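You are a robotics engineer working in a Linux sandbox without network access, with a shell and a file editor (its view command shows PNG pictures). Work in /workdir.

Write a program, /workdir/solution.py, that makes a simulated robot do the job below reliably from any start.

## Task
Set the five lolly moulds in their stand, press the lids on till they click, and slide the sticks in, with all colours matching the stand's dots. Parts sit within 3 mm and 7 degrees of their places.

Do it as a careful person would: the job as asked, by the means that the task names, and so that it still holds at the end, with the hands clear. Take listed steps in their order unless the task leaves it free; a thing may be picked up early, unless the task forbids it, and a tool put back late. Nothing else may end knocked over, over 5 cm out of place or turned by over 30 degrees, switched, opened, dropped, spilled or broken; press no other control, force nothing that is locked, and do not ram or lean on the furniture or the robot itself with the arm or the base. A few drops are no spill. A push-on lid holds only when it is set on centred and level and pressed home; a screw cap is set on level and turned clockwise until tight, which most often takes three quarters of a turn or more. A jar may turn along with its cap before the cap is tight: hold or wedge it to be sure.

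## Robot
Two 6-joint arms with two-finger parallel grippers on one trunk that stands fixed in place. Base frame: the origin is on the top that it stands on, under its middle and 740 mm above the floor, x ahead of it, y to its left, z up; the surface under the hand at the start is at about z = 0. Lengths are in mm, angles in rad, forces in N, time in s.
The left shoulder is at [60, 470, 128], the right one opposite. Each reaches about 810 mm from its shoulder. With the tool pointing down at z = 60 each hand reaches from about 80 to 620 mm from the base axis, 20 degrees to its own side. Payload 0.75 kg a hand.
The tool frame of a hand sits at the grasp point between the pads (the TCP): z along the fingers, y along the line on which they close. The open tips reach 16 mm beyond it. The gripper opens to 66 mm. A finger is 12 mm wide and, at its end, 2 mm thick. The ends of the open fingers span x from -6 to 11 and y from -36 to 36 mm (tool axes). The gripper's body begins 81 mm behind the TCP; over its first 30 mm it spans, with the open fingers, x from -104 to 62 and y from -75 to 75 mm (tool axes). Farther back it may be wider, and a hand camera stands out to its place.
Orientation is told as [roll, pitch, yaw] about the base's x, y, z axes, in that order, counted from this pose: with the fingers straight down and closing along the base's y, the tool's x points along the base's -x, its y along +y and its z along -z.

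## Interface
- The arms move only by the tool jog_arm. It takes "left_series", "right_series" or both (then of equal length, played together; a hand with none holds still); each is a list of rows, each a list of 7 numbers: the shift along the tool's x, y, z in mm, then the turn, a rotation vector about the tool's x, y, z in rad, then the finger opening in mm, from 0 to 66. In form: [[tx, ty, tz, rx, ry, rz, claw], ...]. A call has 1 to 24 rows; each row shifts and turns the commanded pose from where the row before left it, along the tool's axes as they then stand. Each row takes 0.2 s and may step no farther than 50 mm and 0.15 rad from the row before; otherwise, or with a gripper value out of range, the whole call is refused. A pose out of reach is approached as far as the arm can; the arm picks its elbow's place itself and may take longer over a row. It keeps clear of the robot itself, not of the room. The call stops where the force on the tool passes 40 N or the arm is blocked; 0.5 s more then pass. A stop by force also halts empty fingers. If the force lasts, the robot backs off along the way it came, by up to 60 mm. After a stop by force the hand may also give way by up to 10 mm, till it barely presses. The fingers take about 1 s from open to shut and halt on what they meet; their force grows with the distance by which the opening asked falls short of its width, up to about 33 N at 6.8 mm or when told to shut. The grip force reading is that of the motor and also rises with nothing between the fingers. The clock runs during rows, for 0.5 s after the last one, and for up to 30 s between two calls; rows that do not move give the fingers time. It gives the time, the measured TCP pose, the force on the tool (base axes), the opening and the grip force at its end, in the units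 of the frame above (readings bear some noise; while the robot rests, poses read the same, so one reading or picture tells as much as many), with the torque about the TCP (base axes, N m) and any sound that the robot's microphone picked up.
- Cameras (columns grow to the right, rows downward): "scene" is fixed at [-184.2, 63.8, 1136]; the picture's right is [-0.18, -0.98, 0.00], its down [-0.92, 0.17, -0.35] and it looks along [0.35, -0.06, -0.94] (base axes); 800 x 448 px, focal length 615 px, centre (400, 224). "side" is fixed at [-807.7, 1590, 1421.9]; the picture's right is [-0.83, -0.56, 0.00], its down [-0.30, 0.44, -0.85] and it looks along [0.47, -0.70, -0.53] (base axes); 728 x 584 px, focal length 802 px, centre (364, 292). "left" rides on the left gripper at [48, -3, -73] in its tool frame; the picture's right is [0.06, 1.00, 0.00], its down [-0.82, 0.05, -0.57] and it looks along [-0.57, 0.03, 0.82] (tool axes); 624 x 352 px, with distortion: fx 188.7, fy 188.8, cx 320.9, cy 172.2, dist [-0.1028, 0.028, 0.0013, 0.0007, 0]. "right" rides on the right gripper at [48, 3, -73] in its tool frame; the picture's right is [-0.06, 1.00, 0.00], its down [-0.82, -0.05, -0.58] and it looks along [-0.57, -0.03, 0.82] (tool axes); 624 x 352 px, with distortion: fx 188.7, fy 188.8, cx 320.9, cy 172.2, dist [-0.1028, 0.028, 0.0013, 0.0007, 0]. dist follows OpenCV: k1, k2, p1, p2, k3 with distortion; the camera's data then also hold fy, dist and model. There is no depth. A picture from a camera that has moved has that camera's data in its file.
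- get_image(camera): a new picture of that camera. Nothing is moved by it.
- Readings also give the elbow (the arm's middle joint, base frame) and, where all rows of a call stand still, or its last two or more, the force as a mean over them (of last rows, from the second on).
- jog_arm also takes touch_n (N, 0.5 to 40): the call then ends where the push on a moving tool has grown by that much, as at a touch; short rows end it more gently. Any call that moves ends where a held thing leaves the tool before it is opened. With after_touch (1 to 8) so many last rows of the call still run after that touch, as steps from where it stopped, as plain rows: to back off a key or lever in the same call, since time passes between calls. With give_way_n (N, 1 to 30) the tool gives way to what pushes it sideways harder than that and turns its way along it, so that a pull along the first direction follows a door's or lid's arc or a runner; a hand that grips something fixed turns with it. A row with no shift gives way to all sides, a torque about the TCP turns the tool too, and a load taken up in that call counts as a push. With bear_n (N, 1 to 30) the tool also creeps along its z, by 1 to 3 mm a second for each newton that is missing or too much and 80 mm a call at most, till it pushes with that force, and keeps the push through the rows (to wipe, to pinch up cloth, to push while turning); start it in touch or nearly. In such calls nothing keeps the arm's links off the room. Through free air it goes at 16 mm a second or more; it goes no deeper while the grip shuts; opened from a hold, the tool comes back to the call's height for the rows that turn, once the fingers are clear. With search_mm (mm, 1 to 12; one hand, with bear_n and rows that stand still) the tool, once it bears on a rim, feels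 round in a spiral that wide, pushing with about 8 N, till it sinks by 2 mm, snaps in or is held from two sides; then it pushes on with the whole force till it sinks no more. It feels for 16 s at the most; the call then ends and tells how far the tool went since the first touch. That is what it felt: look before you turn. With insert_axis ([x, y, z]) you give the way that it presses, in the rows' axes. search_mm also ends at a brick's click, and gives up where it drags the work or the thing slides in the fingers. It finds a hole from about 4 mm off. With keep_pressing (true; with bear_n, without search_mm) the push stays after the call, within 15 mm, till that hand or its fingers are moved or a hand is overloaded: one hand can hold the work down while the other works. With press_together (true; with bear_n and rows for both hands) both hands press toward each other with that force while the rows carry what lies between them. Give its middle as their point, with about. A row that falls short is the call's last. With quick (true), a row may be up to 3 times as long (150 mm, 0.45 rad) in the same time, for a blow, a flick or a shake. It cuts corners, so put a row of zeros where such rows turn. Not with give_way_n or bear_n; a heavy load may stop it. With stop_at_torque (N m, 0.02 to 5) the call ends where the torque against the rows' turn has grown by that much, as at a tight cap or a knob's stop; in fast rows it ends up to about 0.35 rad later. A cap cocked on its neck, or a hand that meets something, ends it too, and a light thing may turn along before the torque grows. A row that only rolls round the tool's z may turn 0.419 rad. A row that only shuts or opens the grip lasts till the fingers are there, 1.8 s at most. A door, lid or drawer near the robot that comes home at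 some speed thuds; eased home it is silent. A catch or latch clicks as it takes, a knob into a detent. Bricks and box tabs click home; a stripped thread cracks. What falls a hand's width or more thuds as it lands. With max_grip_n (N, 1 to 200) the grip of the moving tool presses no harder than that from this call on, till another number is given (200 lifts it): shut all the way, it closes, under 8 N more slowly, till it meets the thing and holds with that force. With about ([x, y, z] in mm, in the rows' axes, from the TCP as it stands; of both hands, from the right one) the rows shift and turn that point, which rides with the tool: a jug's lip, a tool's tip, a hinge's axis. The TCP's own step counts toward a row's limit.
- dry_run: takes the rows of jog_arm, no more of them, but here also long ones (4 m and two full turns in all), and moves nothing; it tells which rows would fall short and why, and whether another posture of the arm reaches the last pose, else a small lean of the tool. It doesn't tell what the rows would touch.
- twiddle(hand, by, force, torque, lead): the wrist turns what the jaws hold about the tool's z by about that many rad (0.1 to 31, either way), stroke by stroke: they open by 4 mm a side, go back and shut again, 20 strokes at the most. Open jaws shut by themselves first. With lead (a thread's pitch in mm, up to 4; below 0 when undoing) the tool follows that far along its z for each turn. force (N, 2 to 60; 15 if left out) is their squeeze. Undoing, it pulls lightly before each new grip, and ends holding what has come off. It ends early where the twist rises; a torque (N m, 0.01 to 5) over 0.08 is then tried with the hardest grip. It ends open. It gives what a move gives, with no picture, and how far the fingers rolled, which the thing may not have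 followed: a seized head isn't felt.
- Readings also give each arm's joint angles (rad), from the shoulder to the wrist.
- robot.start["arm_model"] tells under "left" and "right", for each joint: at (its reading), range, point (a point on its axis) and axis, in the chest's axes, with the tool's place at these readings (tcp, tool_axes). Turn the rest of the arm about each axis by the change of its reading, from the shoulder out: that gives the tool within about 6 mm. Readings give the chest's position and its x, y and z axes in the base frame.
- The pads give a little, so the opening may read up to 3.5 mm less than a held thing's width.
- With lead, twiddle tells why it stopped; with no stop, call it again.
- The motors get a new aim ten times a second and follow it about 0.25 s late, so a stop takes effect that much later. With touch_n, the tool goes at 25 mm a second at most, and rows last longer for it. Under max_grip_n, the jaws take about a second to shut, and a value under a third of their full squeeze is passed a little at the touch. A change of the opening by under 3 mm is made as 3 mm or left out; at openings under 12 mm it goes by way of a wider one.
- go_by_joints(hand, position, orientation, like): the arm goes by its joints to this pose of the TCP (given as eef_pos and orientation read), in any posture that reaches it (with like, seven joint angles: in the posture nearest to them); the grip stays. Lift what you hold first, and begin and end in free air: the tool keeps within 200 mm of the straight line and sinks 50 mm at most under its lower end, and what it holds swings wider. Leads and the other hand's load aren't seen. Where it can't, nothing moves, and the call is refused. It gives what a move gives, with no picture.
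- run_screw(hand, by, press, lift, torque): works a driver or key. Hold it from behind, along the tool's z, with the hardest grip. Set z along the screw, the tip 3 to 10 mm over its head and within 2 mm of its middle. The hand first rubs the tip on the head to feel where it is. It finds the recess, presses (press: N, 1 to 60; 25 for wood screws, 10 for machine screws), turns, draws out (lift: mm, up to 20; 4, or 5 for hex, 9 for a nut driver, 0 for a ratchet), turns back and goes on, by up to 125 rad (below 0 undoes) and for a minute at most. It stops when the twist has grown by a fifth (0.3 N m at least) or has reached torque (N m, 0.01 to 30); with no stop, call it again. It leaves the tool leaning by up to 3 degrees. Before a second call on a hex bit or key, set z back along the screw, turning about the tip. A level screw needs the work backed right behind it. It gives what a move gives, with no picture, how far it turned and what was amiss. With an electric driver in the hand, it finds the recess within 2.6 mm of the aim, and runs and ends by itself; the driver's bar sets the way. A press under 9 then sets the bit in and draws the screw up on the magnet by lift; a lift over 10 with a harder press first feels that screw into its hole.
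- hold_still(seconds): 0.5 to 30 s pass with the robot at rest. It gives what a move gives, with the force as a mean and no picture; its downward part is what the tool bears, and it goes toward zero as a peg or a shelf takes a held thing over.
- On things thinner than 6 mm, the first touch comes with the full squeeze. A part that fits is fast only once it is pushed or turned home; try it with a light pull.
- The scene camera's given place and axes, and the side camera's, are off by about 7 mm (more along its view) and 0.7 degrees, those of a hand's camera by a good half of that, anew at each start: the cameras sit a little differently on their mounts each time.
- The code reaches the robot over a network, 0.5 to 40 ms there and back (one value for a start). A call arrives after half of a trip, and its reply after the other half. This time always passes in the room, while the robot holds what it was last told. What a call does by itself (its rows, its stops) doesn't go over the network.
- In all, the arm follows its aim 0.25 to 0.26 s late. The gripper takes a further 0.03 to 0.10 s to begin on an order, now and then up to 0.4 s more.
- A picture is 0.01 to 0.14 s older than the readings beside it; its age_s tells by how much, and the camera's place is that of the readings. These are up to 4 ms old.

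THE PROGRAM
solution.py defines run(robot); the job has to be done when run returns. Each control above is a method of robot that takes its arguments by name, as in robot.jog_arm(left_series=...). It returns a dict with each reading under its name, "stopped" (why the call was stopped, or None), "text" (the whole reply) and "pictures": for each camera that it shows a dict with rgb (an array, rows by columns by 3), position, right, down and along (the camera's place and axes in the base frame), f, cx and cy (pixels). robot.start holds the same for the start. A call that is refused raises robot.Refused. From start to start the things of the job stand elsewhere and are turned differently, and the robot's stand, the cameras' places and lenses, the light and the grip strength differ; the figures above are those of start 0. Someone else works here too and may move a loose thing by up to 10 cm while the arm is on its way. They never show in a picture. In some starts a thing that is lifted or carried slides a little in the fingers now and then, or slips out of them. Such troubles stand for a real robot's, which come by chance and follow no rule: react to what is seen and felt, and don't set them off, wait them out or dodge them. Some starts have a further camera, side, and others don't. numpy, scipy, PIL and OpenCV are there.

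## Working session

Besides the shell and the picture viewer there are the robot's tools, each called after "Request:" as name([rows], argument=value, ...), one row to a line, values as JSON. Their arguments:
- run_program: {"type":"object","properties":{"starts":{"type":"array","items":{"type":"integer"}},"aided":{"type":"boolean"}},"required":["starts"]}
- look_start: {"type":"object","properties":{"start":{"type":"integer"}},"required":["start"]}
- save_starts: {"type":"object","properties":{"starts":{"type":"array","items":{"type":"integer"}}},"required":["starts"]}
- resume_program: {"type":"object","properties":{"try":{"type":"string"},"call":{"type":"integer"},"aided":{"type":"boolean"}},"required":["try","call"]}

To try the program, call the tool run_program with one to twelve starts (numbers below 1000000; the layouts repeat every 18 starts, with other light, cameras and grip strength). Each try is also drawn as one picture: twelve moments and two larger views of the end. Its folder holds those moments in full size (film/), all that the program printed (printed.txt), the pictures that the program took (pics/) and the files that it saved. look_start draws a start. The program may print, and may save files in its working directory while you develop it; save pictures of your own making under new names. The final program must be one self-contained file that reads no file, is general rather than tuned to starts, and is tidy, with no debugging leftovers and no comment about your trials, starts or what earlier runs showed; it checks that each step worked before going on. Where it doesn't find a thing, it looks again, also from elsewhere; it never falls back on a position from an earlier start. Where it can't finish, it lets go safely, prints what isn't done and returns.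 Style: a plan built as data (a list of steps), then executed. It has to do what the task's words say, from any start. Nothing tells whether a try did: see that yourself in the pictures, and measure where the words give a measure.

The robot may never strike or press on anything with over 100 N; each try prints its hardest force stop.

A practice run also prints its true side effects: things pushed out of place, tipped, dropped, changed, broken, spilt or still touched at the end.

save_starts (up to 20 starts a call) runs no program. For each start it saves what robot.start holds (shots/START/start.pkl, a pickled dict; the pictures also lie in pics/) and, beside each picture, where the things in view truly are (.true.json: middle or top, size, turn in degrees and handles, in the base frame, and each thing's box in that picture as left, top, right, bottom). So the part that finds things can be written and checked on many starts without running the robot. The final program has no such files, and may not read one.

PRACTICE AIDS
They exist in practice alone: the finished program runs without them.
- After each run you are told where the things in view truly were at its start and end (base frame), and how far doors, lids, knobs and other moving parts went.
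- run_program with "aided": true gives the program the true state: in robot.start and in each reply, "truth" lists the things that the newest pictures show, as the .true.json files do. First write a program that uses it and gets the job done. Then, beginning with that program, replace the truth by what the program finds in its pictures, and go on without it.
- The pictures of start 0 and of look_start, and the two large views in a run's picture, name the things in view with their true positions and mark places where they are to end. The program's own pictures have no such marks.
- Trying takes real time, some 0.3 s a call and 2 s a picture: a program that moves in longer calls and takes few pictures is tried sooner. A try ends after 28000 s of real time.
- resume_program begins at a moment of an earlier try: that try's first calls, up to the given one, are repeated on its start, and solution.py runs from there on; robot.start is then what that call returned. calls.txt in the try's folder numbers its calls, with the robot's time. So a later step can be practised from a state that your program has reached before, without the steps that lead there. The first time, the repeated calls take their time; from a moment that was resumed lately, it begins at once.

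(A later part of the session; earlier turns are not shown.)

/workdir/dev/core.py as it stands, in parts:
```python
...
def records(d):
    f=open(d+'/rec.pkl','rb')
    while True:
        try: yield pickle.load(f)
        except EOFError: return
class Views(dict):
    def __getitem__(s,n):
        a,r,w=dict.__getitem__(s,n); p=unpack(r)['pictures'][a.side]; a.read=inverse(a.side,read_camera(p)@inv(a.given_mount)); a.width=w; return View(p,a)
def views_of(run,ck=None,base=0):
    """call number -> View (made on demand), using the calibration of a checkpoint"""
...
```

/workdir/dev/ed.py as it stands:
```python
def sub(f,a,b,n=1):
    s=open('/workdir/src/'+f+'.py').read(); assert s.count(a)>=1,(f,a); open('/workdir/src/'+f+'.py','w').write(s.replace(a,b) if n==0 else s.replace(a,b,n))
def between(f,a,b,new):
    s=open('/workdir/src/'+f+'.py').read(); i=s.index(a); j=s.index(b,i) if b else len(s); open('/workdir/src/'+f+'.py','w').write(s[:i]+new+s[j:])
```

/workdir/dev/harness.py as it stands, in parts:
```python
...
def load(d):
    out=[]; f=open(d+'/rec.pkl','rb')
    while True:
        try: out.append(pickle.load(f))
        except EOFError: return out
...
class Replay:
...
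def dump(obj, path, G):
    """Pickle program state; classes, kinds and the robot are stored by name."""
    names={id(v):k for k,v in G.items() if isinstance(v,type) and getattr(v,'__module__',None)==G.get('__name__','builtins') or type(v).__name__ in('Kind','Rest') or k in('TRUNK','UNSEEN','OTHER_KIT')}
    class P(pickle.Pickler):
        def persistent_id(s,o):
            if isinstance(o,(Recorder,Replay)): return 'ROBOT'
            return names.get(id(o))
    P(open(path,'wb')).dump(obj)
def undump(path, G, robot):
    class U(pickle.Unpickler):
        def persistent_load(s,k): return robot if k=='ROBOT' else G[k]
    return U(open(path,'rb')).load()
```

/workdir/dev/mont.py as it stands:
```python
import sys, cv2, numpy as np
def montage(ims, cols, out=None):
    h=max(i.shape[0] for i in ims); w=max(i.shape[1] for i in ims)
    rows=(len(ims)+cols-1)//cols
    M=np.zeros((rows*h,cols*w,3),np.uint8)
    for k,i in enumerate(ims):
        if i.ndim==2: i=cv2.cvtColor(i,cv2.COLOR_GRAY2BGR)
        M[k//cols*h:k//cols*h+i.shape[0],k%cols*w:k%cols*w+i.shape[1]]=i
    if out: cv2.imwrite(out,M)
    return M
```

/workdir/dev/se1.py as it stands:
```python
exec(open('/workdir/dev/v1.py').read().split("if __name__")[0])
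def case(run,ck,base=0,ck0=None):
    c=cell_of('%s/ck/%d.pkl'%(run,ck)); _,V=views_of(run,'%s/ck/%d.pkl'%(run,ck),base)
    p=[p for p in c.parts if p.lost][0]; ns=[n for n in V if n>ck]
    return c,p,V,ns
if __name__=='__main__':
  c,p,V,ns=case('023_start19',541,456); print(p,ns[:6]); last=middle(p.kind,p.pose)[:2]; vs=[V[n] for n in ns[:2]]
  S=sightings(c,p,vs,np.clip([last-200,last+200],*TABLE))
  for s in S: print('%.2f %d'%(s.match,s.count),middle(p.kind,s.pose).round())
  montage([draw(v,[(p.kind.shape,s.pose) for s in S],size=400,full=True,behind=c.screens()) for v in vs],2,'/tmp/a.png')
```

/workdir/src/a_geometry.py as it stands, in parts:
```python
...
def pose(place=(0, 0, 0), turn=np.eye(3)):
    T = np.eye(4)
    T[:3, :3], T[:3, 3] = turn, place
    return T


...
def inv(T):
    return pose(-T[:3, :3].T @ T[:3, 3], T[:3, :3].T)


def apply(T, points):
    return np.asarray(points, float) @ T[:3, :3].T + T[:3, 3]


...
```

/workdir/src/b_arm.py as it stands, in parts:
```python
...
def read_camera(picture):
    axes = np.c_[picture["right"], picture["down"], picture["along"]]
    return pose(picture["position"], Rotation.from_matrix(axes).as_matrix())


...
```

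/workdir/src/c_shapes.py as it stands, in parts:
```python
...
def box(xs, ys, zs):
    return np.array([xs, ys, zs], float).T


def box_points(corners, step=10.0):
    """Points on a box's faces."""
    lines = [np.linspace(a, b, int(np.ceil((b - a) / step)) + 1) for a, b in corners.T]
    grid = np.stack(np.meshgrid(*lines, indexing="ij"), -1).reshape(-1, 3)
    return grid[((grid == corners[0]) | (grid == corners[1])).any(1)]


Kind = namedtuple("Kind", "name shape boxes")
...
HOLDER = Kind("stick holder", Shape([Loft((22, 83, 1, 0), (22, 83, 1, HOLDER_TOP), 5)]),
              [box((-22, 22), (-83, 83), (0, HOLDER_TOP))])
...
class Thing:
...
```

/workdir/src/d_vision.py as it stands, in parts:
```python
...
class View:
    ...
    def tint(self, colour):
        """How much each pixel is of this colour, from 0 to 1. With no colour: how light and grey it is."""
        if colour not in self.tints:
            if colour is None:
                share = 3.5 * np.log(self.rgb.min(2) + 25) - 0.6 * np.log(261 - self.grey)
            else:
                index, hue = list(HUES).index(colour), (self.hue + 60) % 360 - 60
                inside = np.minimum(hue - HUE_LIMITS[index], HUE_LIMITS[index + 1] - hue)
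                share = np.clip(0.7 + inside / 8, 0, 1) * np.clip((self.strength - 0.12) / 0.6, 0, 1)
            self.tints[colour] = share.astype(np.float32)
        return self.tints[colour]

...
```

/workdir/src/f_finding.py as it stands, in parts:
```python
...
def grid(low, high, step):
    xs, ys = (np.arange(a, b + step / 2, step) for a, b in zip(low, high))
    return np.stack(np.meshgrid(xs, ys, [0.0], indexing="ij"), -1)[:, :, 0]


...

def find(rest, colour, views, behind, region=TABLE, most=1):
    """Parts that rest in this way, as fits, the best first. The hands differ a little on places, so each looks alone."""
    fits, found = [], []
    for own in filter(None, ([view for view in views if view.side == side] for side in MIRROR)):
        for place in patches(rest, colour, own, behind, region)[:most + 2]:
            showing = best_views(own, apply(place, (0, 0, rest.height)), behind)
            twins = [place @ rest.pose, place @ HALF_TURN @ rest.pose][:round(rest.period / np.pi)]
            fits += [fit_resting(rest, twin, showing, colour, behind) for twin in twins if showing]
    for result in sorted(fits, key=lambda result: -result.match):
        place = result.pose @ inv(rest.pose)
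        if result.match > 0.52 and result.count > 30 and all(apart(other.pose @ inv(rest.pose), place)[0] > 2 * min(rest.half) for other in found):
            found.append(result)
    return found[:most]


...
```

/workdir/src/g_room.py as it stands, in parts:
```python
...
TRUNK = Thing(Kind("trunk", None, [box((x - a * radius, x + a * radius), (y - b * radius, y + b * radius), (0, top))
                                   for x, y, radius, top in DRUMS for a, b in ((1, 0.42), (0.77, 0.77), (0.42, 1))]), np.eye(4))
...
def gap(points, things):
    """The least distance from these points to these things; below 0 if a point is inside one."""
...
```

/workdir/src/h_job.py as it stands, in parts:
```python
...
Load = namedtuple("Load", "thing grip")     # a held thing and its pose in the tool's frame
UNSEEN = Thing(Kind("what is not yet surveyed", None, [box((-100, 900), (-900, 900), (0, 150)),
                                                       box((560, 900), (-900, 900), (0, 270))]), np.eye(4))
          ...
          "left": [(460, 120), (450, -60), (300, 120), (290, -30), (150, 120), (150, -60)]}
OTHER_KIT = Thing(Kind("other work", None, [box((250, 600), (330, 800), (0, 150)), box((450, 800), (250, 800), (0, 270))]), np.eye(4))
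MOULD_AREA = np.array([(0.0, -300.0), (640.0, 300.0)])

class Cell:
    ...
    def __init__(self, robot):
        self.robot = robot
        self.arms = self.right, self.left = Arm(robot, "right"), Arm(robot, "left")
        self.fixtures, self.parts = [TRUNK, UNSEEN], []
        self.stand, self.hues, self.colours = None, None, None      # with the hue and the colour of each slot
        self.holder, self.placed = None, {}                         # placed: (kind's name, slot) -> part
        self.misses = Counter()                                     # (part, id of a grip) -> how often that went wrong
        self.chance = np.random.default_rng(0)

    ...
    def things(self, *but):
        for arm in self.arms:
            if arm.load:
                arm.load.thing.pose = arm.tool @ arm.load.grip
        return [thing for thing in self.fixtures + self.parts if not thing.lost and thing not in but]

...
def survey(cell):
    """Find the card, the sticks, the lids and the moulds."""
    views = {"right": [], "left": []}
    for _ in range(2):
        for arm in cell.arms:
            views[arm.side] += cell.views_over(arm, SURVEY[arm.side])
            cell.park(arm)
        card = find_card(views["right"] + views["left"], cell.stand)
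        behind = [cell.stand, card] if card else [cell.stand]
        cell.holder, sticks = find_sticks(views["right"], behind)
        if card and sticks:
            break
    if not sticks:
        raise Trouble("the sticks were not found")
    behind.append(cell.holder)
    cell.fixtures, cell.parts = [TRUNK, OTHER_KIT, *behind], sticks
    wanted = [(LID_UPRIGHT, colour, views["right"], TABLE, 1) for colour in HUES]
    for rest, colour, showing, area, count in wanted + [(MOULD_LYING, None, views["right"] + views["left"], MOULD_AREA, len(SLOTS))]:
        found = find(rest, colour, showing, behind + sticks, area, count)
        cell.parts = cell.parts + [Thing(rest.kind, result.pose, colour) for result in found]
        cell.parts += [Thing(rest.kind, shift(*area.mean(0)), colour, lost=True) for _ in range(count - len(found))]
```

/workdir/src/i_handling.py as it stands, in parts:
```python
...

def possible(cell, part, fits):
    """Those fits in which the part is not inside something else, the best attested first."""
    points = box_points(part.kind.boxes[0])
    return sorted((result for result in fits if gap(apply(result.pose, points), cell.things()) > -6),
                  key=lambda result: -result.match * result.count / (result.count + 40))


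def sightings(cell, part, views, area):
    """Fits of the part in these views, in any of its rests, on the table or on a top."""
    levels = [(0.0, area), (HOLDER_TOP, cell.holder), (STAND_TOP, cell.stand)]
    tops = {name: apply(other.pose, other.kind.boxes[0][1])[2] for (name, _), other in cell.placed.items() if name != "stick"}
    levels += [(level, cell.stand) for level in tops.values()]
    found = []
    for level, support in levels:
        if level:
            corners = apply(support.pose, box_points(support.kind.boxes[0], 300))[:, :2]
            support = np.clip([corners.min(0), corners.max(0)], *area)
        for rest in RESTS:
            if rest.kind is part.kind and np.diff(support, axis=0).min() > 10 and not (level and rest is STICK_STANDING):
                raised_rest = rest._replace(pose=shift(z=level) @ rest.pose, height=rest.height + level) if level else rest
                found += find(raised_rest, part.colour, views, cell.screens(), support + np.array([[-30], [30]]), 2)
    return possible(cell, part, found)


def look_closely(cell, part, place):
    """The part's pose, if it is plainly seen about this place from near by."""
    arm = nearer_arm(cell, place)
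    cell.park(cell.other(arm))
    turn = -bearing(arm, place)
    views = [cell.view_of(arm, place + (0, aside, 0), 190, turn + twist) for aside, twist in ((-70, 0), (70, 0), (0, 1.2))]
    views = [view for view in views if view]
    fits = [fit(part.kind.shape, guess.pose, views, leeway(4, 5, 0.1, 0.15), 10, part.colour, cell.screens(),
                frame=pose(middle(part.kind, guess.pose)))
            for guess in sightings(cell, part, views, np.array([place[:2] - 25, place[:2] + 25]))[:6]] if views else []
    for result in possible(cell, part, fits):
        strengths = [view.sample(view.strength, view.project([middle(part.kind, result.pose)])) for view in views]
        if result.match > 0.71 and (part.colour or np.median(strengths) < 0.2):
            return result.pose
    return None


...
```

Request:
run_program(starts=[36,38,40,41])

```text
start 36: the program ran to its end; ended at 697 s after 599 calls; force stops 0; side effects: none; picture: runs/024_start36/film.png
truly, at the start (base frame, mm): lolly mould middle [106.0, -95.0, 12.0], turned 76.0 degrees; lolly stick middle [373.0, -506.0, 58.0], turned -78.0 degrees; lolly mould middle [195.0, -32.0, 12.0], turned 108.0 degrees; lolly stick middle [351.0, -407.0, 58.0], turned -78.0 degrees; lolly mould middle [321.0, 4.0, 12.0], turned 96.0 degrees; lolly stick middle [380.0, -540.0, 58.0], turned -78.0 degrees; lolly mould middle [156.0, 126.0, 12.0], turned 69.0 degrees; lolly stick middle [366.0, -473.0, 58.0], turned -78.0 degrees; lolly mould middle [421.0, 129.0, 12.0], turned 109.0 degrees; lolly stick middle [359.0, -440.0, 58.0], turned -78.0 degrees; mould lid middle [201.0, -474.0, 9.0], turned -90.0 degrees; mould lid middle [197.0, -352.0, 9.0], turned 31.0 degrees;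 mould lid middle [404.0, -147.0, 9.0], turned -155.0 degrees; mould lid middle [159.0, -200.0, 9.0], turned 34.0 degrees; mould lid middle [79.0, -284.0, 9.0], turned 68.0 degrees; ice block middle [420.0, 560.0, 44.0], turned -90.0 degrees
truly, at the end (base frame, mm): lolly mould middle [306.0, -114.0, 57.0], turned 90.0 degrees; lolly stick middle [306.0, -114.0, 98.0], turned -90.0 degrees; lolly mould middle [306.0, -264.0, 57.0], turned 90.0 degrees; lolly stick middle [306.0, -164.0, 98.0], turned -89.0 degrees; lolly mould middle [306.0, -164.0, 57.0], turned 90.0 degrees; lolly stick middle [306.0, -215.0, 98.0], turned -89.0 degrees; lolly mould middle [306.0, -215.0, 57.0], turned 90.0 degrees; lolly stick middle [306.0, -265.0, 98.0], turned -88.0 degrees; lolly mould middle [306.0, -315.0, 57.0], turned 90.0 degrees; lolly stick middle [306.0, -315.0, 98.0], turned -90.0 degrees; mould lid middle [306.0, -114.0, 103.0], turned -90.0 degrees; mould lid middle [306.0, -164.0, 103.0], turned -89.0 degrees; mould lid middle [306.0, -215.0, 103.0], turned 90.0 degrees; mould lid middle [306.0, -264.0, 103.0], turned 90.0 degrees; mould lid middle [306.0, -315.0, 103.0], turned 90.0 degrees; short divider middle [349.0, 325.0, 35.0], turned -90.0 degrees
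ALL DONE

start 38: the program ran to its end; ended at 908 s after 790 calls; force stops 1, the hardest at 60 N; side effects: none; picture: runs/024_start38/film.png
truly, at the start (base frame, mm): lolly mould middle [158.0, 31.0, 12.0], turned 115.0 degrees; lolly stick middle [411.0, -345.0, 58.0], turned -86.0 degrees; lolly mould middle [264.0, 55.0, 12.0], turned 94.0 degrees; lolly stick middle [405.0, -243.0, 58.0], turned -86.0 degrees; lolly mould middle [415.0, 57.0, 12.0], turned 75.0 degrees; lolly stick middle [414.0, -379.0, 58.0], turned -86.0 degrees; lolly mould middle [168.0, 172.0, 12.0], turned 90.0 degrees; lolly stick middle [409.0, -311.0, 58.0], turned -86.0 degrees; lolly mould middle [338.0, 187.0, 12.0], turned 81.0 degrees; lolly stick middle [407.0, -277.0, 58.0], turned -86.0 degrees; mould lid middle [338.0, -482.0, 9.0], turned 143.0 degrees; mould lid middle [180.0, -264.0, 9.0], turned 52.0 degrees; mould lid middle [116.0, -177.0, 9.0], turned 143.0 degrees; mould lid middle [179.0, -71.0, 9.0], turned -141.0 degrees; mould lid middle [244.0, -382.0, 9.0], turned -151.0 degrees; short divider middle [385.0, 375.0, 35.0], turned -90.0 degrees
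truly, at the end (base frame, mm): lolly mould middle [306.0, -265.0, 57.0], turned 90.0 degrees; lolly stick middle [306.0, -66.0, 98.0], turned -90.0 degrees; lolly mould middle [306.0, -115.0, 57.0], turned 90.0 degrees; lolly stick middle [306.0, -115.0, 98.0], turned -91.0 degrees; lolly mould middle [306.0, -65.0, 57.0], turned 90.0 degrees; lolly stick middle [306.0, -165.0, 98.0], turned -91.0 degrees; lolly mould middle [305.0, -215.0, 57.0], turned 90.0 degrees; lolly stick middle [305.0, -215.0, 98.0], turned -90.0 degrees; lolly mould middle [306.0, -165.0, 57.0], turned 90.0 degrees; lolly stick middle [305.0, -266.0, 98.0], turned -90.0 degrees; mould lid middle [306.0, -65.0, 103.0], turned -90.0 degrees; mould lid middle [306.0, -115.0, 103.0], turned 90.0 degrees; mould lid middle [306.0, -165.0, 103.0], turned 90.0 degrees; mould lid middle [305.0, -215.0, 103.0], turned 90.0 degrees; mould lid middle [306.0, -265.0, 103.0], turned -90.0 degrees; short divider middle [349.0, 375.0, 35.0], turned -90.0 degrees
set lid 2 on its mould: the orange lid is not where it was
set lid 2 on its mould: stopped in row 10 (right hand): the force on the tool passed its limit at 60 N (the readings are from after the stop)
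ALL DONE

start 40: the program ran to its end; ended at 737 s after 639 calls; force stops 0; side effects: none; picture: runs/024_start40/film.png
truly, at the start (base frame, mm): lolly mould middle [183.0, -15.0, 12.0], turned 80.0 degrees; lolly stick middle [455.0, -494.0, 58.0], turned -75.0 degrees; lolly mould middle [282.0, -12.0, 12.0], turned 95.0 degrees; lolly stick middle [428.0, -396.0, 58.0], turned -75.0 degrees; lolly mould middle [479.0, -124.0, 12.0], turned 104.0 degrees; lolly stick middle [463.0, -527.0, 58.0], turned -75.0 degrees; lolly mould middle [274.0, 151.0, 12.0], turned 66.0 degrees; lolly stick middle [446.0, -461.0, 58.0], turned -75.0 degrees; lolly mould middle [491.0, 136.0, 12.0], turned 102.0 degrees; lolly stick middle [437.0, -429.0, 58.0], turned -75.0 degrees; mould lid middle [471.0, -329.0, 9.0], turned 160.0 degrees; mould lid middle [204.0, -502.0, 9.0], turned -166.0 degrees; mould lid middle [210.0, -373.0, 9.0], turned 124.0 degrees; mould lid middle [298.0, -459.0, 9.0], turned -124.0 degrees; mould lid middle [235.0, -259.0, 9.0], turned 127.0 degrees; ice block middle [470.0, 560.0, 44.0], turned -90.0 degrees
truly, at the end (base frame, mm): lolly mould middle [356.0, -264.0, 57.0], turned 90.0 degrees; lolly stick middle [356.0, -115.0, 98.0], turned -90.0 degrees; lolly mould middle [356.0, -165.0, 57.0], turned 90.0 degrees; lolly stick middle [356.0, -166.0, 98.0], turned -90.0 degrees; lolly mould middle [356.0, -115.0, 57.0], turned 90.0 degrees; lolly stick middle [356.0, -214.0, 98.0], turned -90.0 degrees; lolly mould middle [356.0, -215.0, 57.0], turned 90.0 degrees; lolly stick middle [356.0, -264.0, 98.0], turned -89.0 degrees; lolly mould middle [356.0, -314.0, 57.0], turned 90.0 degrees; lolly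 stick middle [356.0, -315.0, 98.0], turned -91.0 degrees; mould lid middle [356.0, -115.0, 103.0], turned 90.0 degrees; mould lid middle [356.0, -165.0, 103.0], turned -90.0 degrees; mould lid middle [356.0, -215.0, 103.0], turned 90.0 degrees; mould lid middle [356.0, -264.0, 103.0], turned -90.0 degrees; mould lid middle [356.0, -314.0, 103.0], turned 90.0 degrees; bottle cap middle [250.0, 328.0, 8.0], turned -90.0 degrees
set lid 2 on its mould: the right arm fell short
ALL DONE

start 41: the program ran to its end; ended at 785 s after 641 calls; force stops 0; side effects: none; picture: runs/024_start41/film.png
truly, at the start (base frame, mm): lolly mould middle [160.0, -56.0, 12.0], turned 119.0 degrees; lolly stick middle [419.0, -526.0, 58.0], turned -82.0 degrees; lolly mould middle [305.0, -13.0, 12.0], turned 77.0 degrees; lolly stick middle [405.0, -425.0, 58.0], turned -82.0 degrees; lolly mould middle [392.0, -14.0, 12.0], turned 104.0 degrees; lolly stick middle [423.0, -560.0, 58.0], turned -82.0 degrees; lolly mould middle [173.0, 118.0, 12.0], turned 83.0 degrees; lolly stick middle [414.0, -493.0, 58.0], turned -82.0 degrees; lolly mould middle [292.0, 136.0, 12.0], turned 81.0 degrees; lolly stick middle [410.0, -459.0, 58.0], turned -82.0 degrees; mould lid middle [544.0, -445.0, 9.0], turned 66.0 degrees; mould lid middle [254.0, -426.0, 9.0], turned 166.0 degrees; mould lid middle [225.0, -497.0, 9.0], turned -88.0 degrees; mould lid middle [213.0, -171.0, 9.0], turned -163.0 degrees; mould lid middle [332.0, -561.0, 9.0], turned -33.0 degrees; bottle crate middle [330.0, 560.0, 33.0], turned -90.0 degrees
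truly, at the end (base frame, mm): lolly mould middle [355.0, -315.0, 57.0], turned 90.0 degrees; lolly stick middle [356.0, -116.0, 98.0], turned -90.0 degrees; lolly mould middle [355.0, -166.0, 57.0], turned 90.0 degrees; lolly stick middle [355.0, -166.0, 98.0], turned -90.0 degrees; lolly mould middle [356.0, -116.0, 57.0], turned 90.0 degrees; lolly stick middle [355.0, -215.0, 98.0], turned -90.0 degrees; lolly mould middle [356.0, -266.0, 57.0], turned 90.0 degrees; lolly stick middle [356.0, -266.0, 98.0], turned -90.0 degrees; lolly mould middle [355.0, -215.0, 57.0], turned 90.0 degrees; lolly stick middle [355.0, -315.0, 98.0], turned -90.0 degrees; mould lid middle [356.0, -116.0, 103.0], turned -90.0 degrees; mould lid middle [355.0, -166.0, 103.0], turned 90.0 degrees; mould lid middle [355.0, -215.0, 103.0], turned 90.0 degrees; mould lid middle [356.0, -266.0, 103.0], turned -90.0 degrees; mould lid middle [355.0, -315.0, 103.0], turned 90.0 degrees; bottle cap middle [250.0, 328.0, 8.0], turned -90.0 degrees
set lid 3 on its mould: the yellow lid is not where it was
ALL DONE
```

```bash
cd /workdir; for k in 36 38 40 41; do echo == $k; grep -E "TROUBLE|STOP" runs/024_start$k/log.txt | cut -c1-260; done; n=$(grep -m1 "TROUBLE" runs/024_start38/log.txt | cut -d' ' -f1); awk -v n=$n '$1>=n-6 && $1<=n+190' runs/024_start38/log.txt | grep -v "locate_stand\|settle" | cut -c1-150 | head -50
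```

```text
== 36
== 38
341 TROUBLE set lid 2 on its mould Trouble('the orange lid is not where it was') ['set_lid', 'place', 'fetch', 'pick', 'locate']
383 STOP right stopped in row 10 (right hand): the force on the tool passed its limit at 60 N (the readings are from after the stop); the commanded pose is now the measured one
383 TROUBLE set lid 2 on its mould Trouble('stopped in row 10 (right hand): the force on the tool passed its limit at 60 N (the readings are from after the stop)') ['set_lid', 'place', 'fetch', 'search', 'look_closely', 'view_of', 'follow', 'send']
== 40
361 TROUBLE set lid 2 on its mould Trouble('the right arm fell short') ['set_lid', 'place', 'fetch', 'pick', 'move', 'follow', 'send']
== 41
387 TROUBLE set lid 3 on its mould Trouble('the yellow lid is not where it was') ['set_lid', 'place', 'fetch', 'pick', 'locate']
336 SOUND heard: snap
337 == ckpt set lid 2 on its mould t=382
341 fit locate orange m 0.30 n 19 [-2.7 -0.8 -0.0 | 0.0 0.0 6.9] at [ 413.3 -380.7   -0.1]
341 TROUBLE set lid 2 on its mould Trouble('the orange lid is not where it was') ['set_lid', 'place', 'fetch', 'pick', 'locate']
348 == ckpt recovered
363 fit look_closely orange m 0.40 n 195 [0.7 0.6 -0.7 | 1.1 -2.8 -0.2] at [ 399.5 -273.7   78.2]
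363 fit look_closely orange m 0.43 n 121 [2.3 -0.7 -11.1 | -0.8 5.3 2.9] at [ 407.7 -315.6   70.2]
372 fit look_closely orange m 0.53 n 286 [0.3 5.5 -7.4 | 5.9 -1.4 -0.6] at [ 405.2 -346.3   73.2]
383 STOP right stopped in row 10 (right hand): the force on the tool passed its limit at 60 N (the readings are from after the stop); the commanded po
383 TROUBLE set lid 2 on its mould Trouble('stopped in row 10 (right hand): the force on the tool passed its limit at 60 N (the readings are from afte
389 == ckpt recovered
404 fit look_closely orange m 0.40 n 186 [0.5 1.2 -1.6 | 1.8 -1.9 -0.1] at [ 399.5 -273.3   77.2]
431 fit look_closely orange m 0.42 n 366 [-1.1 3.8 -0.3 | 0.1 -1.6 -1.5] at [ 402.2 -306.9   79.4]
485 fit look_closely orange m 0.59 n 559 [0.4 0.4 -2.4 | -1.8 -0.2 -0.3] at [ 388.1 -280.9  122.2]
485 fit look_closely orange m 0.59 n 509 [-0.8 2.1 3.7 | -0.4 -0.2 0.1] at [ 389.1 -291.3  119.9]
485 fit look_closely orange m 0.25 n 246 [0.2 -0.8 -0.2 | 1.5 -11.4 -1.9] at [ 392.8 -297.8  104.4]
494 fit look_closely orange m 0.60 n 546 [-1.7 -0.9 1.5 | 3.2 -5.7 0.5] at [ 388.2 -286.4  116. ]
```

```bash
cd /workdir; grep -E "look_closely|locate orange|grip right" runs/024_start38/log.txt | awk '$1>=485 && $1<=580' | cut -c1-150; sed -n '378,388p' runs/024_start38/calls.txt | cut -c1-260; cat > dev/c38.py <<'EOF'
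exec(open('/workdir/dev/se1.py').read().split("if __name__")[0])
c,p,V,ns=case('024_start38',348); print(p,p.pose[:3,3],ns[:20])
for t in c.things(): print(t,t.pose[:3,3].round(),end='; ')
R=[(n,m,k,r) for n,(m,k,r) in enumerate(records('/workdir/runs/024_start38')) if 378<=n<=385]
for n,m,k,r in R: print(n,m,r.get('right_eef_pos'),r.get('right_orientation'),r.get('right_joint angles'),r.get('right_wrist_force'),r.get('right_elbow'), len(k.get('right_series',[])), r['text'][:150] if m=='dry_run' else '')
montage([V[n].raw[:,:,::-1] for n in [341]+ns[:11]],3,'/tmp/a.png')
EOF
python3 dev/c38.py
```

```text
485 fit look_closely orange m 0.59 n 559 [0.4 0.4 -2.4 | -1.8 -0.2 -0.3] at [ 388.1 -280.9  122.2]
485 fit look_closely orange m 0.59 n 509 [-0.8 2.1 3.7 | -0.4 -0.2 0.1] at [ 389.1 -291.3  119.9]
485 fit look_closely orange m 0.25 n 246 [0.2 -0.8 -0.2 | 1.5 -11.4 -1.9] at [ 392.8 -297.8  104.4]
494 fit look_closely orange m 0.60 n 546 [-1.7 -0.9 1.5 | 3.2 -5.7 0.5] at [ 388.2 -286.4  116. ]
552 fit look_closely orange m 0.86 n 576 [0.0 0.0 -0.0 | 0.1 -0.2 0.1] at [ 180.7 -260.3   -1.3]
556 fit locate orange m 0.89 n 176 [-0.3 0.9 2.5 | -0.1 -0.0 -0.1] at [ 180.4 -259.4    1.2]
558 fit locate orange m 0.99 n 183 [-0.3 0.3 -0.8 | -0.2 0.0 0.0] at [ 180.2 -259.1    0.4]
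560 grip right 0 {'max_grip_n': 18.0} -> 33.7 16.4 None
569 grip right 41.7 {} -> 41.8 0.2 None
378 472.0 s get_image
379 472.1 s dry_run
380 475.1 s jog_arm
381 475.1 s get_image
382 475.2 s dry_run
383 477.6 s jog_arm
384 479.6 s hold_still
385 479.6 s dry_run
386 482.9 s jog_arm
387 483.7 s go_by_joints
388 484.4 s go_by_jointsTraceback (most recent call last):
  File "/workdir/dev/c38.py", line 1, in <module>
    exec(open('/workdir/dev/se1.py').read().split("if __name__")[0])
    ~~~~^^^^^^^^^^^^^^^^^^^^^^^^^^^^^^^^^^^^^^^^^^^^^^^^^^^^^^^^^^^^
  File "<string>", line 1
    exec(open('/workdir/dev/v1.py').read().split("
                                                 ^
SyntaxError: unterminated string literal (detected at line 1)
```

View /tmp/a.png

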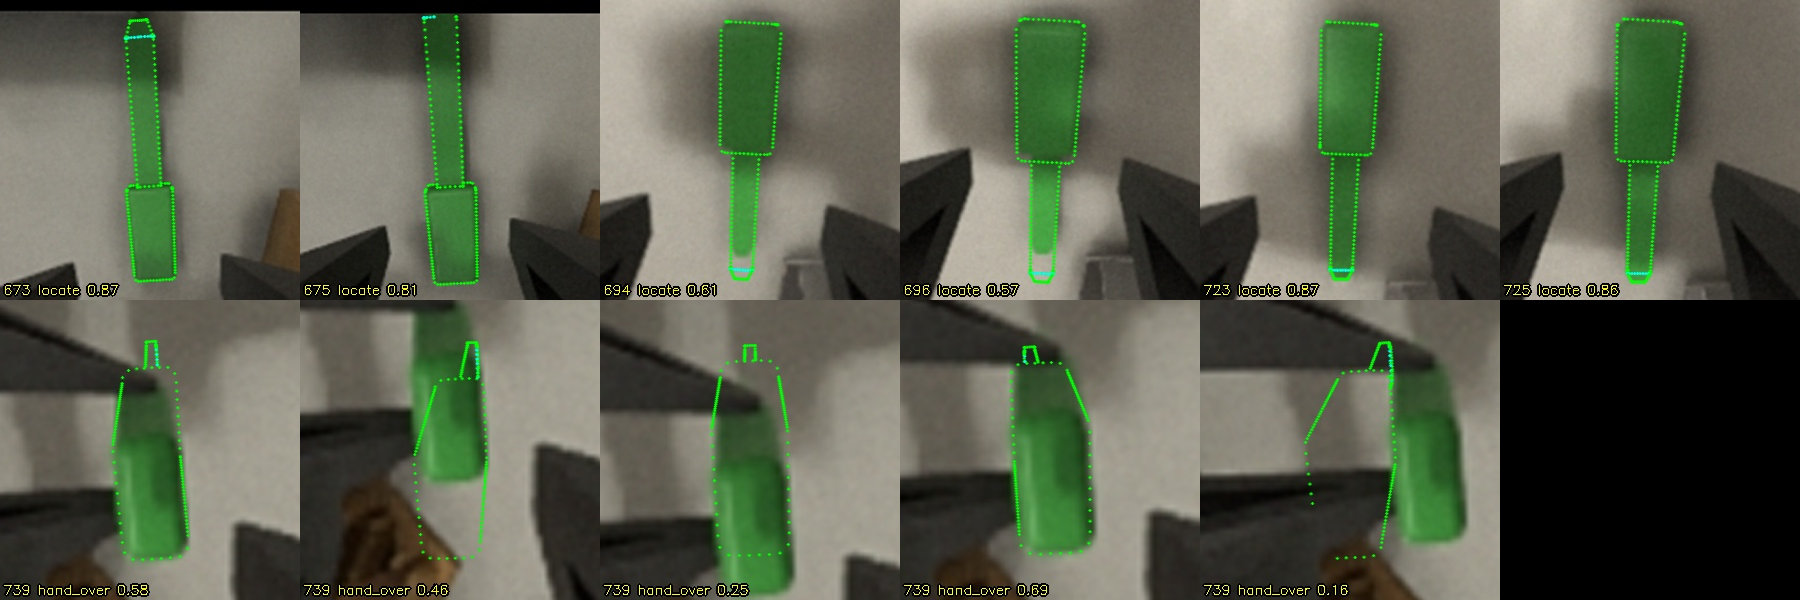

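```bash
cd /workdir; cat > dev/lib.py <<'EOF'
exec(open('/workdir/dev/core.py').read())
class R0:
    class Refused(Exception): pass
    def dry_run(s,**k): return {'text':''}
def cell_of(f):
    c=undump('/workdir/runs/'+f,globals(),R0()); c.robot=c.right.robot; c.misses=Counter()
    c.holder=[t for t in c.fixtures if t.kind is HOLDER][0]
    return c
def case(run,ck,base=0):
    c=cell_of('%s/ck/%d.pkl'%(run,ck)); _,V=views_of(run,'%s/ck/%d.pkl'%(run,ck),base)
    p=([p for p in c.parts if p.lost]+[None])[0]; ns=[n for n in V if n>ck]
    return c,p,V,ns
def calls(run,a,b,side='right',base=0):
    for n,(m,k,r) in enumerate(records('/workdir/runs/'+run),base):
        if a<=n<=b and not isinstance(r,str): print(n,m,r.get(side+'_eef_pos'),r.get(side+'_orientation'),r.get(side+'_joint angles'),r.get(side+'_wrist_force'),len(k.get(side+'_series',[])),r['text'][:300] if m=='dry_run' or 'reach' in r['text'] else '')
EOF
cat > dev/c38.py <<'EOF'
exec(open('/workdir/dev/lib.py').read())
c,p,V,ns=case('024_start38',348); print(p,p.pose[:3,3],ns[:20])
for t in c.things(): print(t,t.pose[:3,3].round(),end='; ')
print(); calls('024_start38',380,384); calls('024_start40',356,362)
montage([V[n].raw[:,:,::-1] for n in [341,351,354,375,378,381]],3,'/tmp/a.png')
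EOF
python3 dev/c38.py
```

```text
orange lid [ 416.035 -379.807   -0.097] [351, 354, 357, 360, 363, 366, 369, 372, 375, 378, 381, 392, 395, 398, 401, 404, 407, 410, 413, 416]
trunk [0. 0. 0.]; other work [0. 0. 0.]; stand [ 308. -163.   -0.]; card [ 546. -237.  133.]; stick holder [ 410. -311.    0.]; red stick [ 412. -345.  109.]; orange stick [ 406. -243.  109.]; yellow stick [ 413. -379.  109.]; green stick [ 410. -311.  109.]; blue stick [ 408. -277.  109.]; red lid [309. -63.  94.]; yellow lid [ 119. -172.   -3.]; green lid [183. -66.  -2.]; blue lid [ 242. -380.    1.]; mould [309. -63.  99.]; mould [ 307. -214.   99.]; mould [ 306. -264.   99.]; mould [ 308. -164.   99.]; mould [ 309. -113.   99.]; 
380 jog_arm [570.1, -546.6, 201.6] [-0.026, 0.073, 1.269] [-0.119, 0.602, 0.0, 0.771, -0.08, 1.756, -1.405] [2.8, -0.8, -0.8] 12 
381 get_image None None None None 0 
382 dry_run None None None None 14 every row is in reach
383 jog_arm [599.5, -582.7, 167.4] [-0.066, 0.007, 0.634] [-0.188, 0.752, 0.0, 0.614, -0.052, 1.731, -0.833] [3.6, -2.0, 6.1] 15 
384 hold_still [599.9, -586.9, 168.2] [-0.099, 0.019, 0.635] [-0.183, 0.74, 0.0, 0.641, -0.084, 1.703, -0.834] [-2.9, -0.1, -2.3] 0 
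356 dry_run None None None None 21 every row is in reach
357 jog_arm [222.4, -507.4, 94.6] [-0.077, 0.157, 0.379] [-0.063, -0.475, 0.0, 2.496, -0.145, 1.232, -0.391] [4.0, 0.8, 0.3] 15 
358 get_image None None None None 0 
359 jog_arm [212.7, -507.5, 55.6] [-0.054, 0.176, 0.412] [-0.075, -0.403, 0.0, 2.599, -0.148, 1.082, -0.414] [-0.1, 1.9, 2.5] 4 
360 get_image None None None None 0 
361 jog_arm [210.4, -507.2, 26.6] [-0.049, 0.164, 0.414] [-0.086, -0.325, 0.0, 2.662, -0.152, 0.934, -0.407] [-0.4, 0.9, 2.3] 3 clock: 463.1
left_eef_pos: [274.6, 349.4, 294.3]
left_orientation: [-0.019, -0.028, -0.443]
left_wrist_force: [0.0, -0.9, -0.1]
left_moment: [0.01, 0.0, 0.01]
left_width: 58.1
left_grip_force: 0.1
left_joint angles: [0.499, -0.368, 0.0, 1.723, 0.017, 1.759, 0.059]
left_elbow: [14.0, 494.9, 429.0]
ri
362 hold_still [210.1, -507.3, 26.3] [-0.049, 0.166, 0.414] [-0.087, -0.323, 0.0, 2.662, -0.152, 0.932, -0.405] [1.8, 1.3, 2.3] 0 
```

View /tmp/a.png

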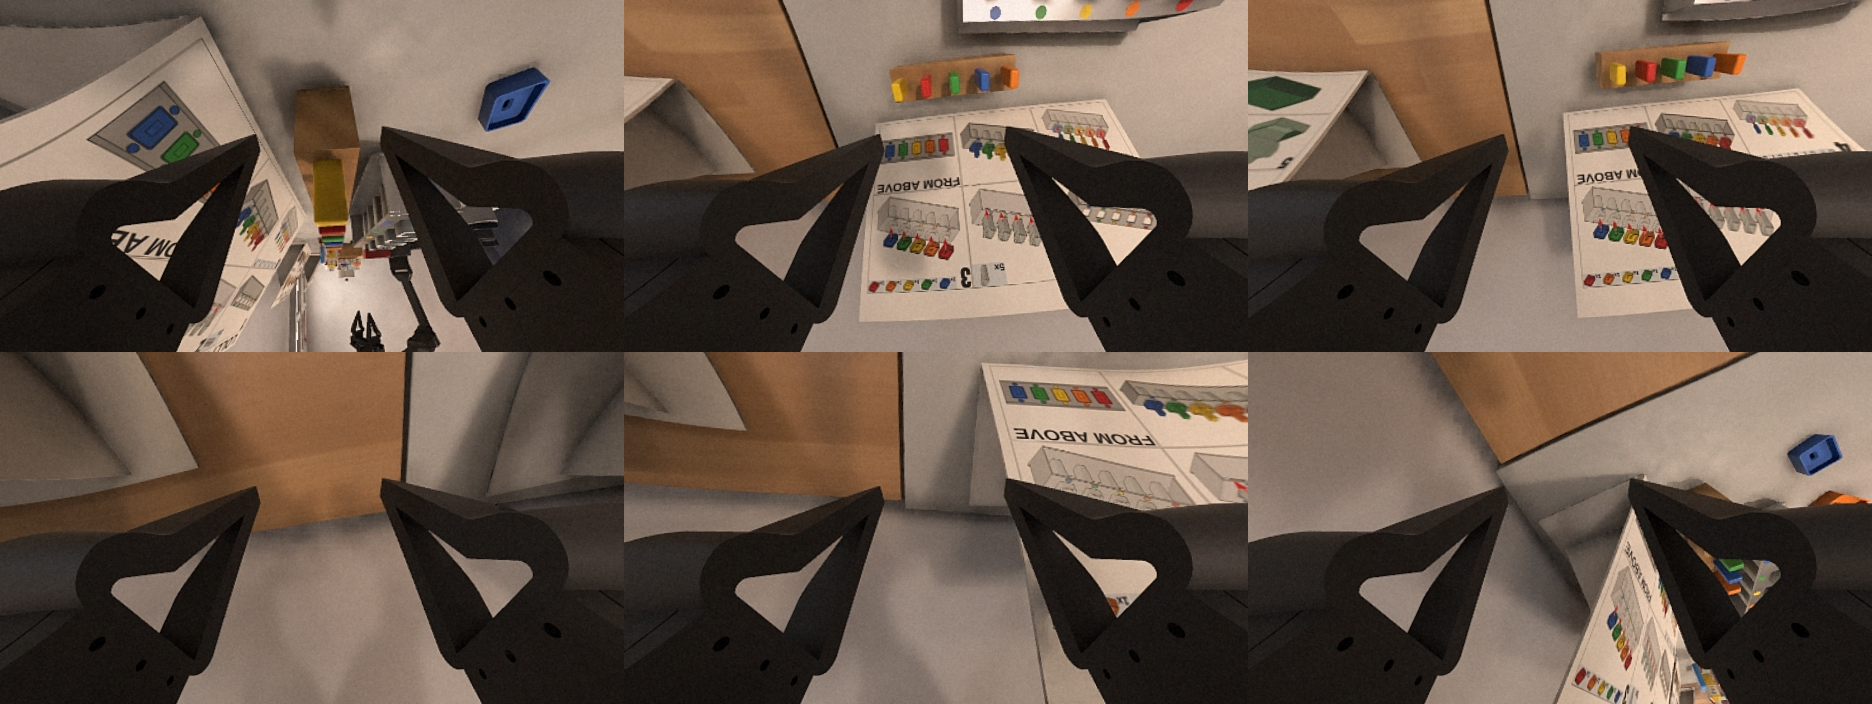

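```bash
cd /workdir; ls shots | head -30 | tr '\n' ' '; ls shots/0/pics; cat > dev/sc.py <<'EOF'
exec(open('/workdir/dev/core.py').read())
ims=[]
for k in range(18):
    S=pickle.load(open(f'/workdir/shots/{k}/start.pkl','rb')); p=S['pictures']['scene']; C=read_camera(p)
    g=grid((100,-950),(800,-350),2.0); P=apply(inv(C),g); u=P[...,:2]/P[...,2:]*p['f']+[p['cx'],p['cy']]
    im=cv2.remap(p['rgb'][:,:,::-1].copy(),u.astype(np.float32),None,cv2.INTER_LINEAR)[::-1,::-1].copy()
    for x in range(200,800,100): cv2.putText(im,str(x),(0,int((800-x)/2)+4),0,.35,(255,0,0)); cv2.line(im,(24,int((800-x)/2)),(30,int((800-x)/2)),(255,0,0))
    for y in range(-900,-350,100): cv2.putText(im,str(y),(int((-350-y)/2)-15,345),0,.35,(255,0,0)); cv2.line(im,(int((-350-y)/2),0),(int((-350-y)/2),335),(255,150,0))
    cv2.putText(im,str(k),(3,14),0,.5,(0,0,255),2); ims.append(im)
montage(ims,6,'/tmp/a.png')
EOF
python3 dev/sc.py
```

```text
0 1 10 11 12 13 14 15 16 17 2 3 4 5 6 7 8 9 000_left.json
000_left.png
000_left.true.json
000_right.json
000_right.png
000_right.true.json
000_scene.json
000_scene.png
000_scene.true.json
000_side.json
000_side.png
000_side.true.json
```

View /tmp/a.png

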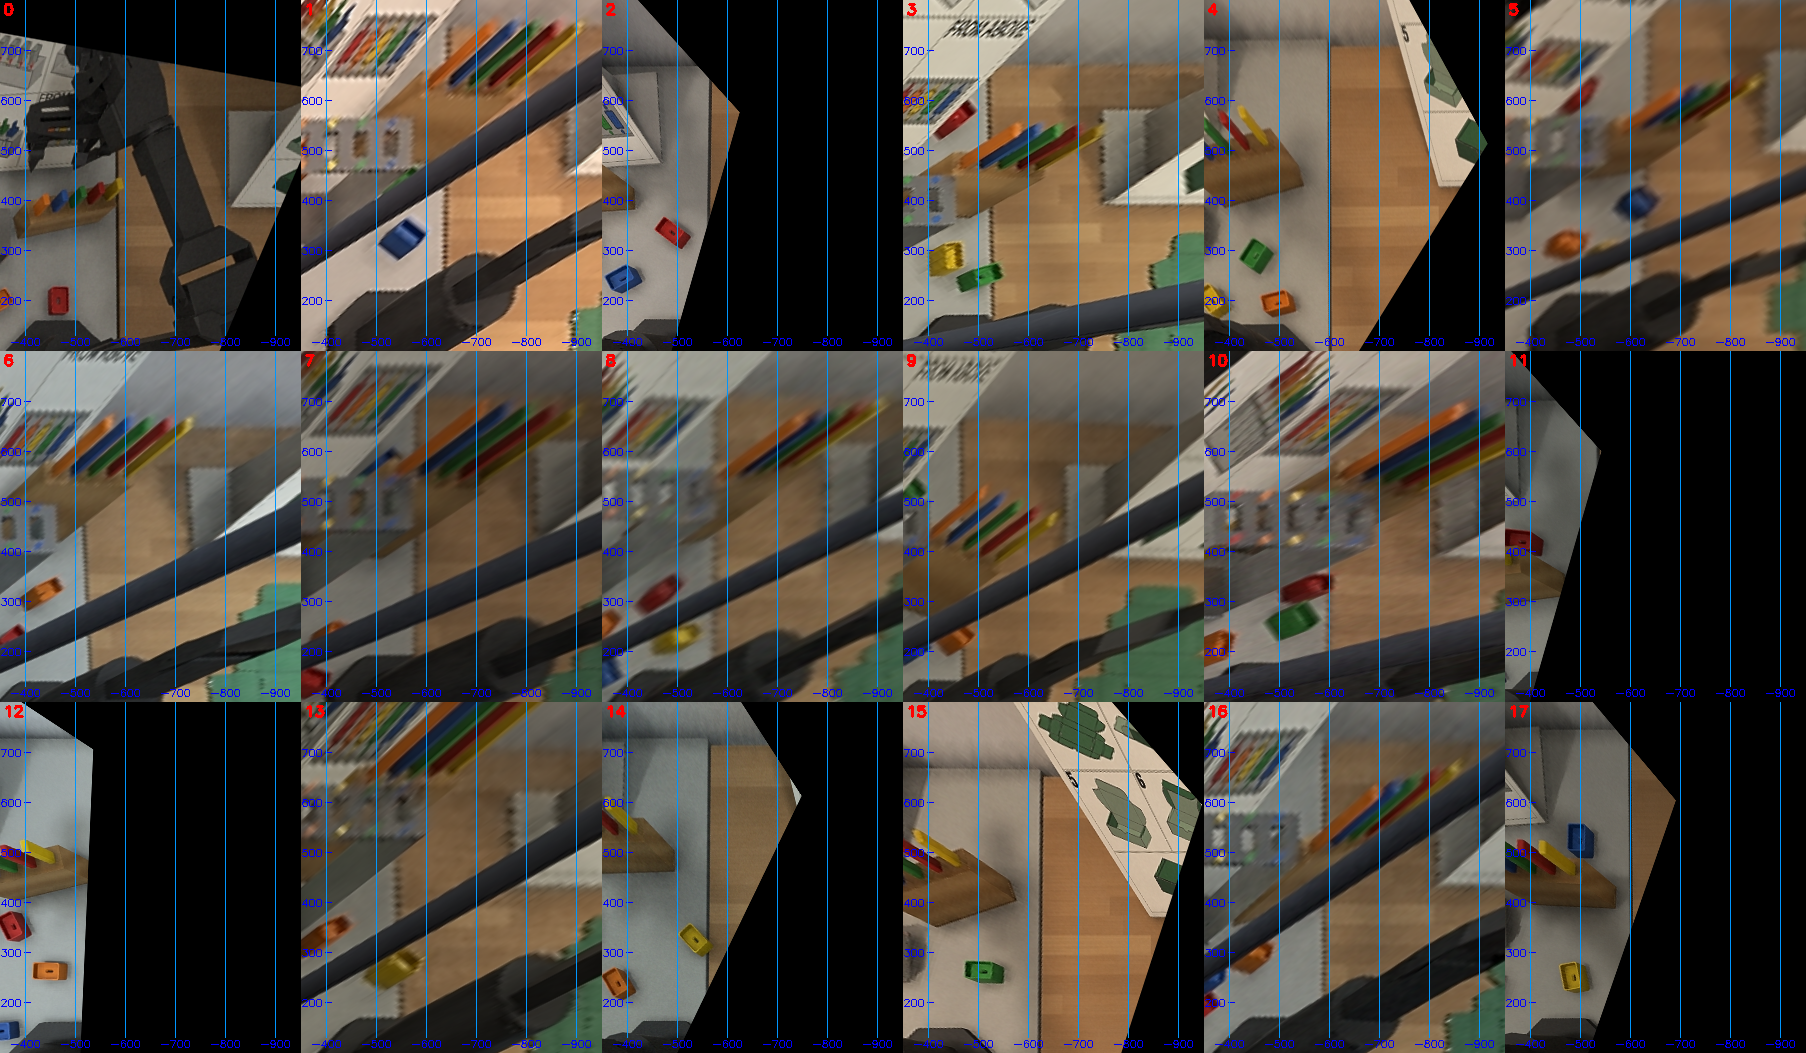

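```bash
cd /workdir; python3 - <<'EOF'
exec(open('/workdir/dev/ed.py').read())
sub('h_job','''OTHER_KIT = Thing(Kind("other work", None, [box((250, 600), (330, 800), (0, 150)), box((450, 800), (250, 800), (0, 270))]), np.eye(4))
''','')
sub('h_job','''UNSEEN = Thing(''','''SURROUNDINGS = Thing(Kind("wall and other work", None, [
    box((660, 900), (-900, 900), (0, 900)), box((380, 660), (-1100, -700), (0, 270)),
    box((250, 600), (330, 800), (0, 150)), box((450, 800), (250, 800), (0, 270))]), np.eye(4))
UNSEEN = Thing(''')
sub('h_job','[TRUNK, UNSEEN], []','[TRUNK, SURROUNDINGS, UNSEEN], []')
sub('h_job','[TRUNK, OTHER_KIT, *behind]','[TRUNK, SURROUNDINGS, *behind]')
between('i_handling','def possible','def sightings','')
sub('i_handling','return possible(cell, part, found)','return possible(part.kind, found, cell.things())')
sub('i_handling','in possible(cell, part, fits):','in possible(part.kind, fits, cell.things()):')
sub('f_finding','''def find(rest''','''def possible(kind, fits, things):
    """Those fits in which a part is not inside one of these things, the best attested first."""
    return sorted((result for result in fits if gap(apply(result.pose, box_points(kind.boxes[0])), things) > -8),
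                  key=lambda result: -result.match * result.count / (result.count + 40))


def find(rest''')
sub('f_finding','for result in sorted(fits, key=lambda result: -result.match):','for result in possible(rest.kind, fits, behind):')
sub('d_vision','''                share = np.clip(0.7 + inside / 8, 0, 1) * np.clip((self.strength - 0.12) / 0.6, 0, 1)''',
'''                palest = 0.38 if colour == "orange" else 0.12       # wood has the same hue
                share = np.clip(0.7 + inside / 8, 0, 1) * np.clip((self.strength - palest) / (0.72 - palest), 0, 1)''')
s=open('dev/harness.py').read().replace("'OTHER_KIT')}","'OTHER_KIT','SURROUNDINGS')}").replace("return robot if k=='ROBOT' else G[k]","return robot if k=='ROBOT' else G['SURROUNDINGS' if k=='OTHER_KIT' else k]"); open('dev/harness.py','w').write(s)
EOF
cat dev/v2.py; ls runs/*/rec.pkl | cut -d/ -f2 | tr '\n' ' '
```

```text
exec(open('/workdir/dev/v1.py').read().split("if __name__")[0])
def survey_of(run):
    f=sorted(glob.glob(f'runs/{run}/ck/*.pkl'),key=lambda f:int(os.path.basename(f)[:-4]))[0]; n=int(os.path.basename(f)[:-4])
    c=cell_of(f[5:]); out={'left':[],'right':[]}; h=open(f'runs/{run}/rec.pkl','rb')
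    for k in range(n+1):
        m,kw,r=pickle.load(h)
        if m=='get_image':
            a=getattr(c,kw['camera']); p=unpack(r)['pictures'][a.side]; a.read=inverse(a.side,read_camera(p)@inv(a.given_mount)); a.width=66; out[a.side].append(View(p,a))
    return c,{'left':out['left'][-6:],'right':out['right'][8:]}
if __name__=='__main__':
  for run in sys.argv[1:]:
    c,V=survey_of(run); k=int(run.split('start')[1]); T=[np.array(t['centre']) for t in truth(k) if t['name']=='lolly mould']
    behind=[t for t in c.fixtures if t.kind.shape]
    for side in V:
        t=time.time(); F=find(MOULD_LYING,None,V[side],behind,MOULD_AREA,7)
        print(run,side,len(V[side]),['%.2f/%d'%(r.match,min(norm(middle(MOULD,r.pose)[:2]-x[:2]) for x in T)) for r in F],round(time.time()-t,1))
017_start0 017_start10 017_start11 017_start2 018_start11 018_start12 018_start13 018_start14 018_start15 018_start16 018_start2 019_start12 020_start17 020_start22 020_start29 020_start33 021_start19 021_start21 021_start22 021_start33 022_start23 022_start24 023_start19 024_start36 024_start38 024_start40 024_start41 
```

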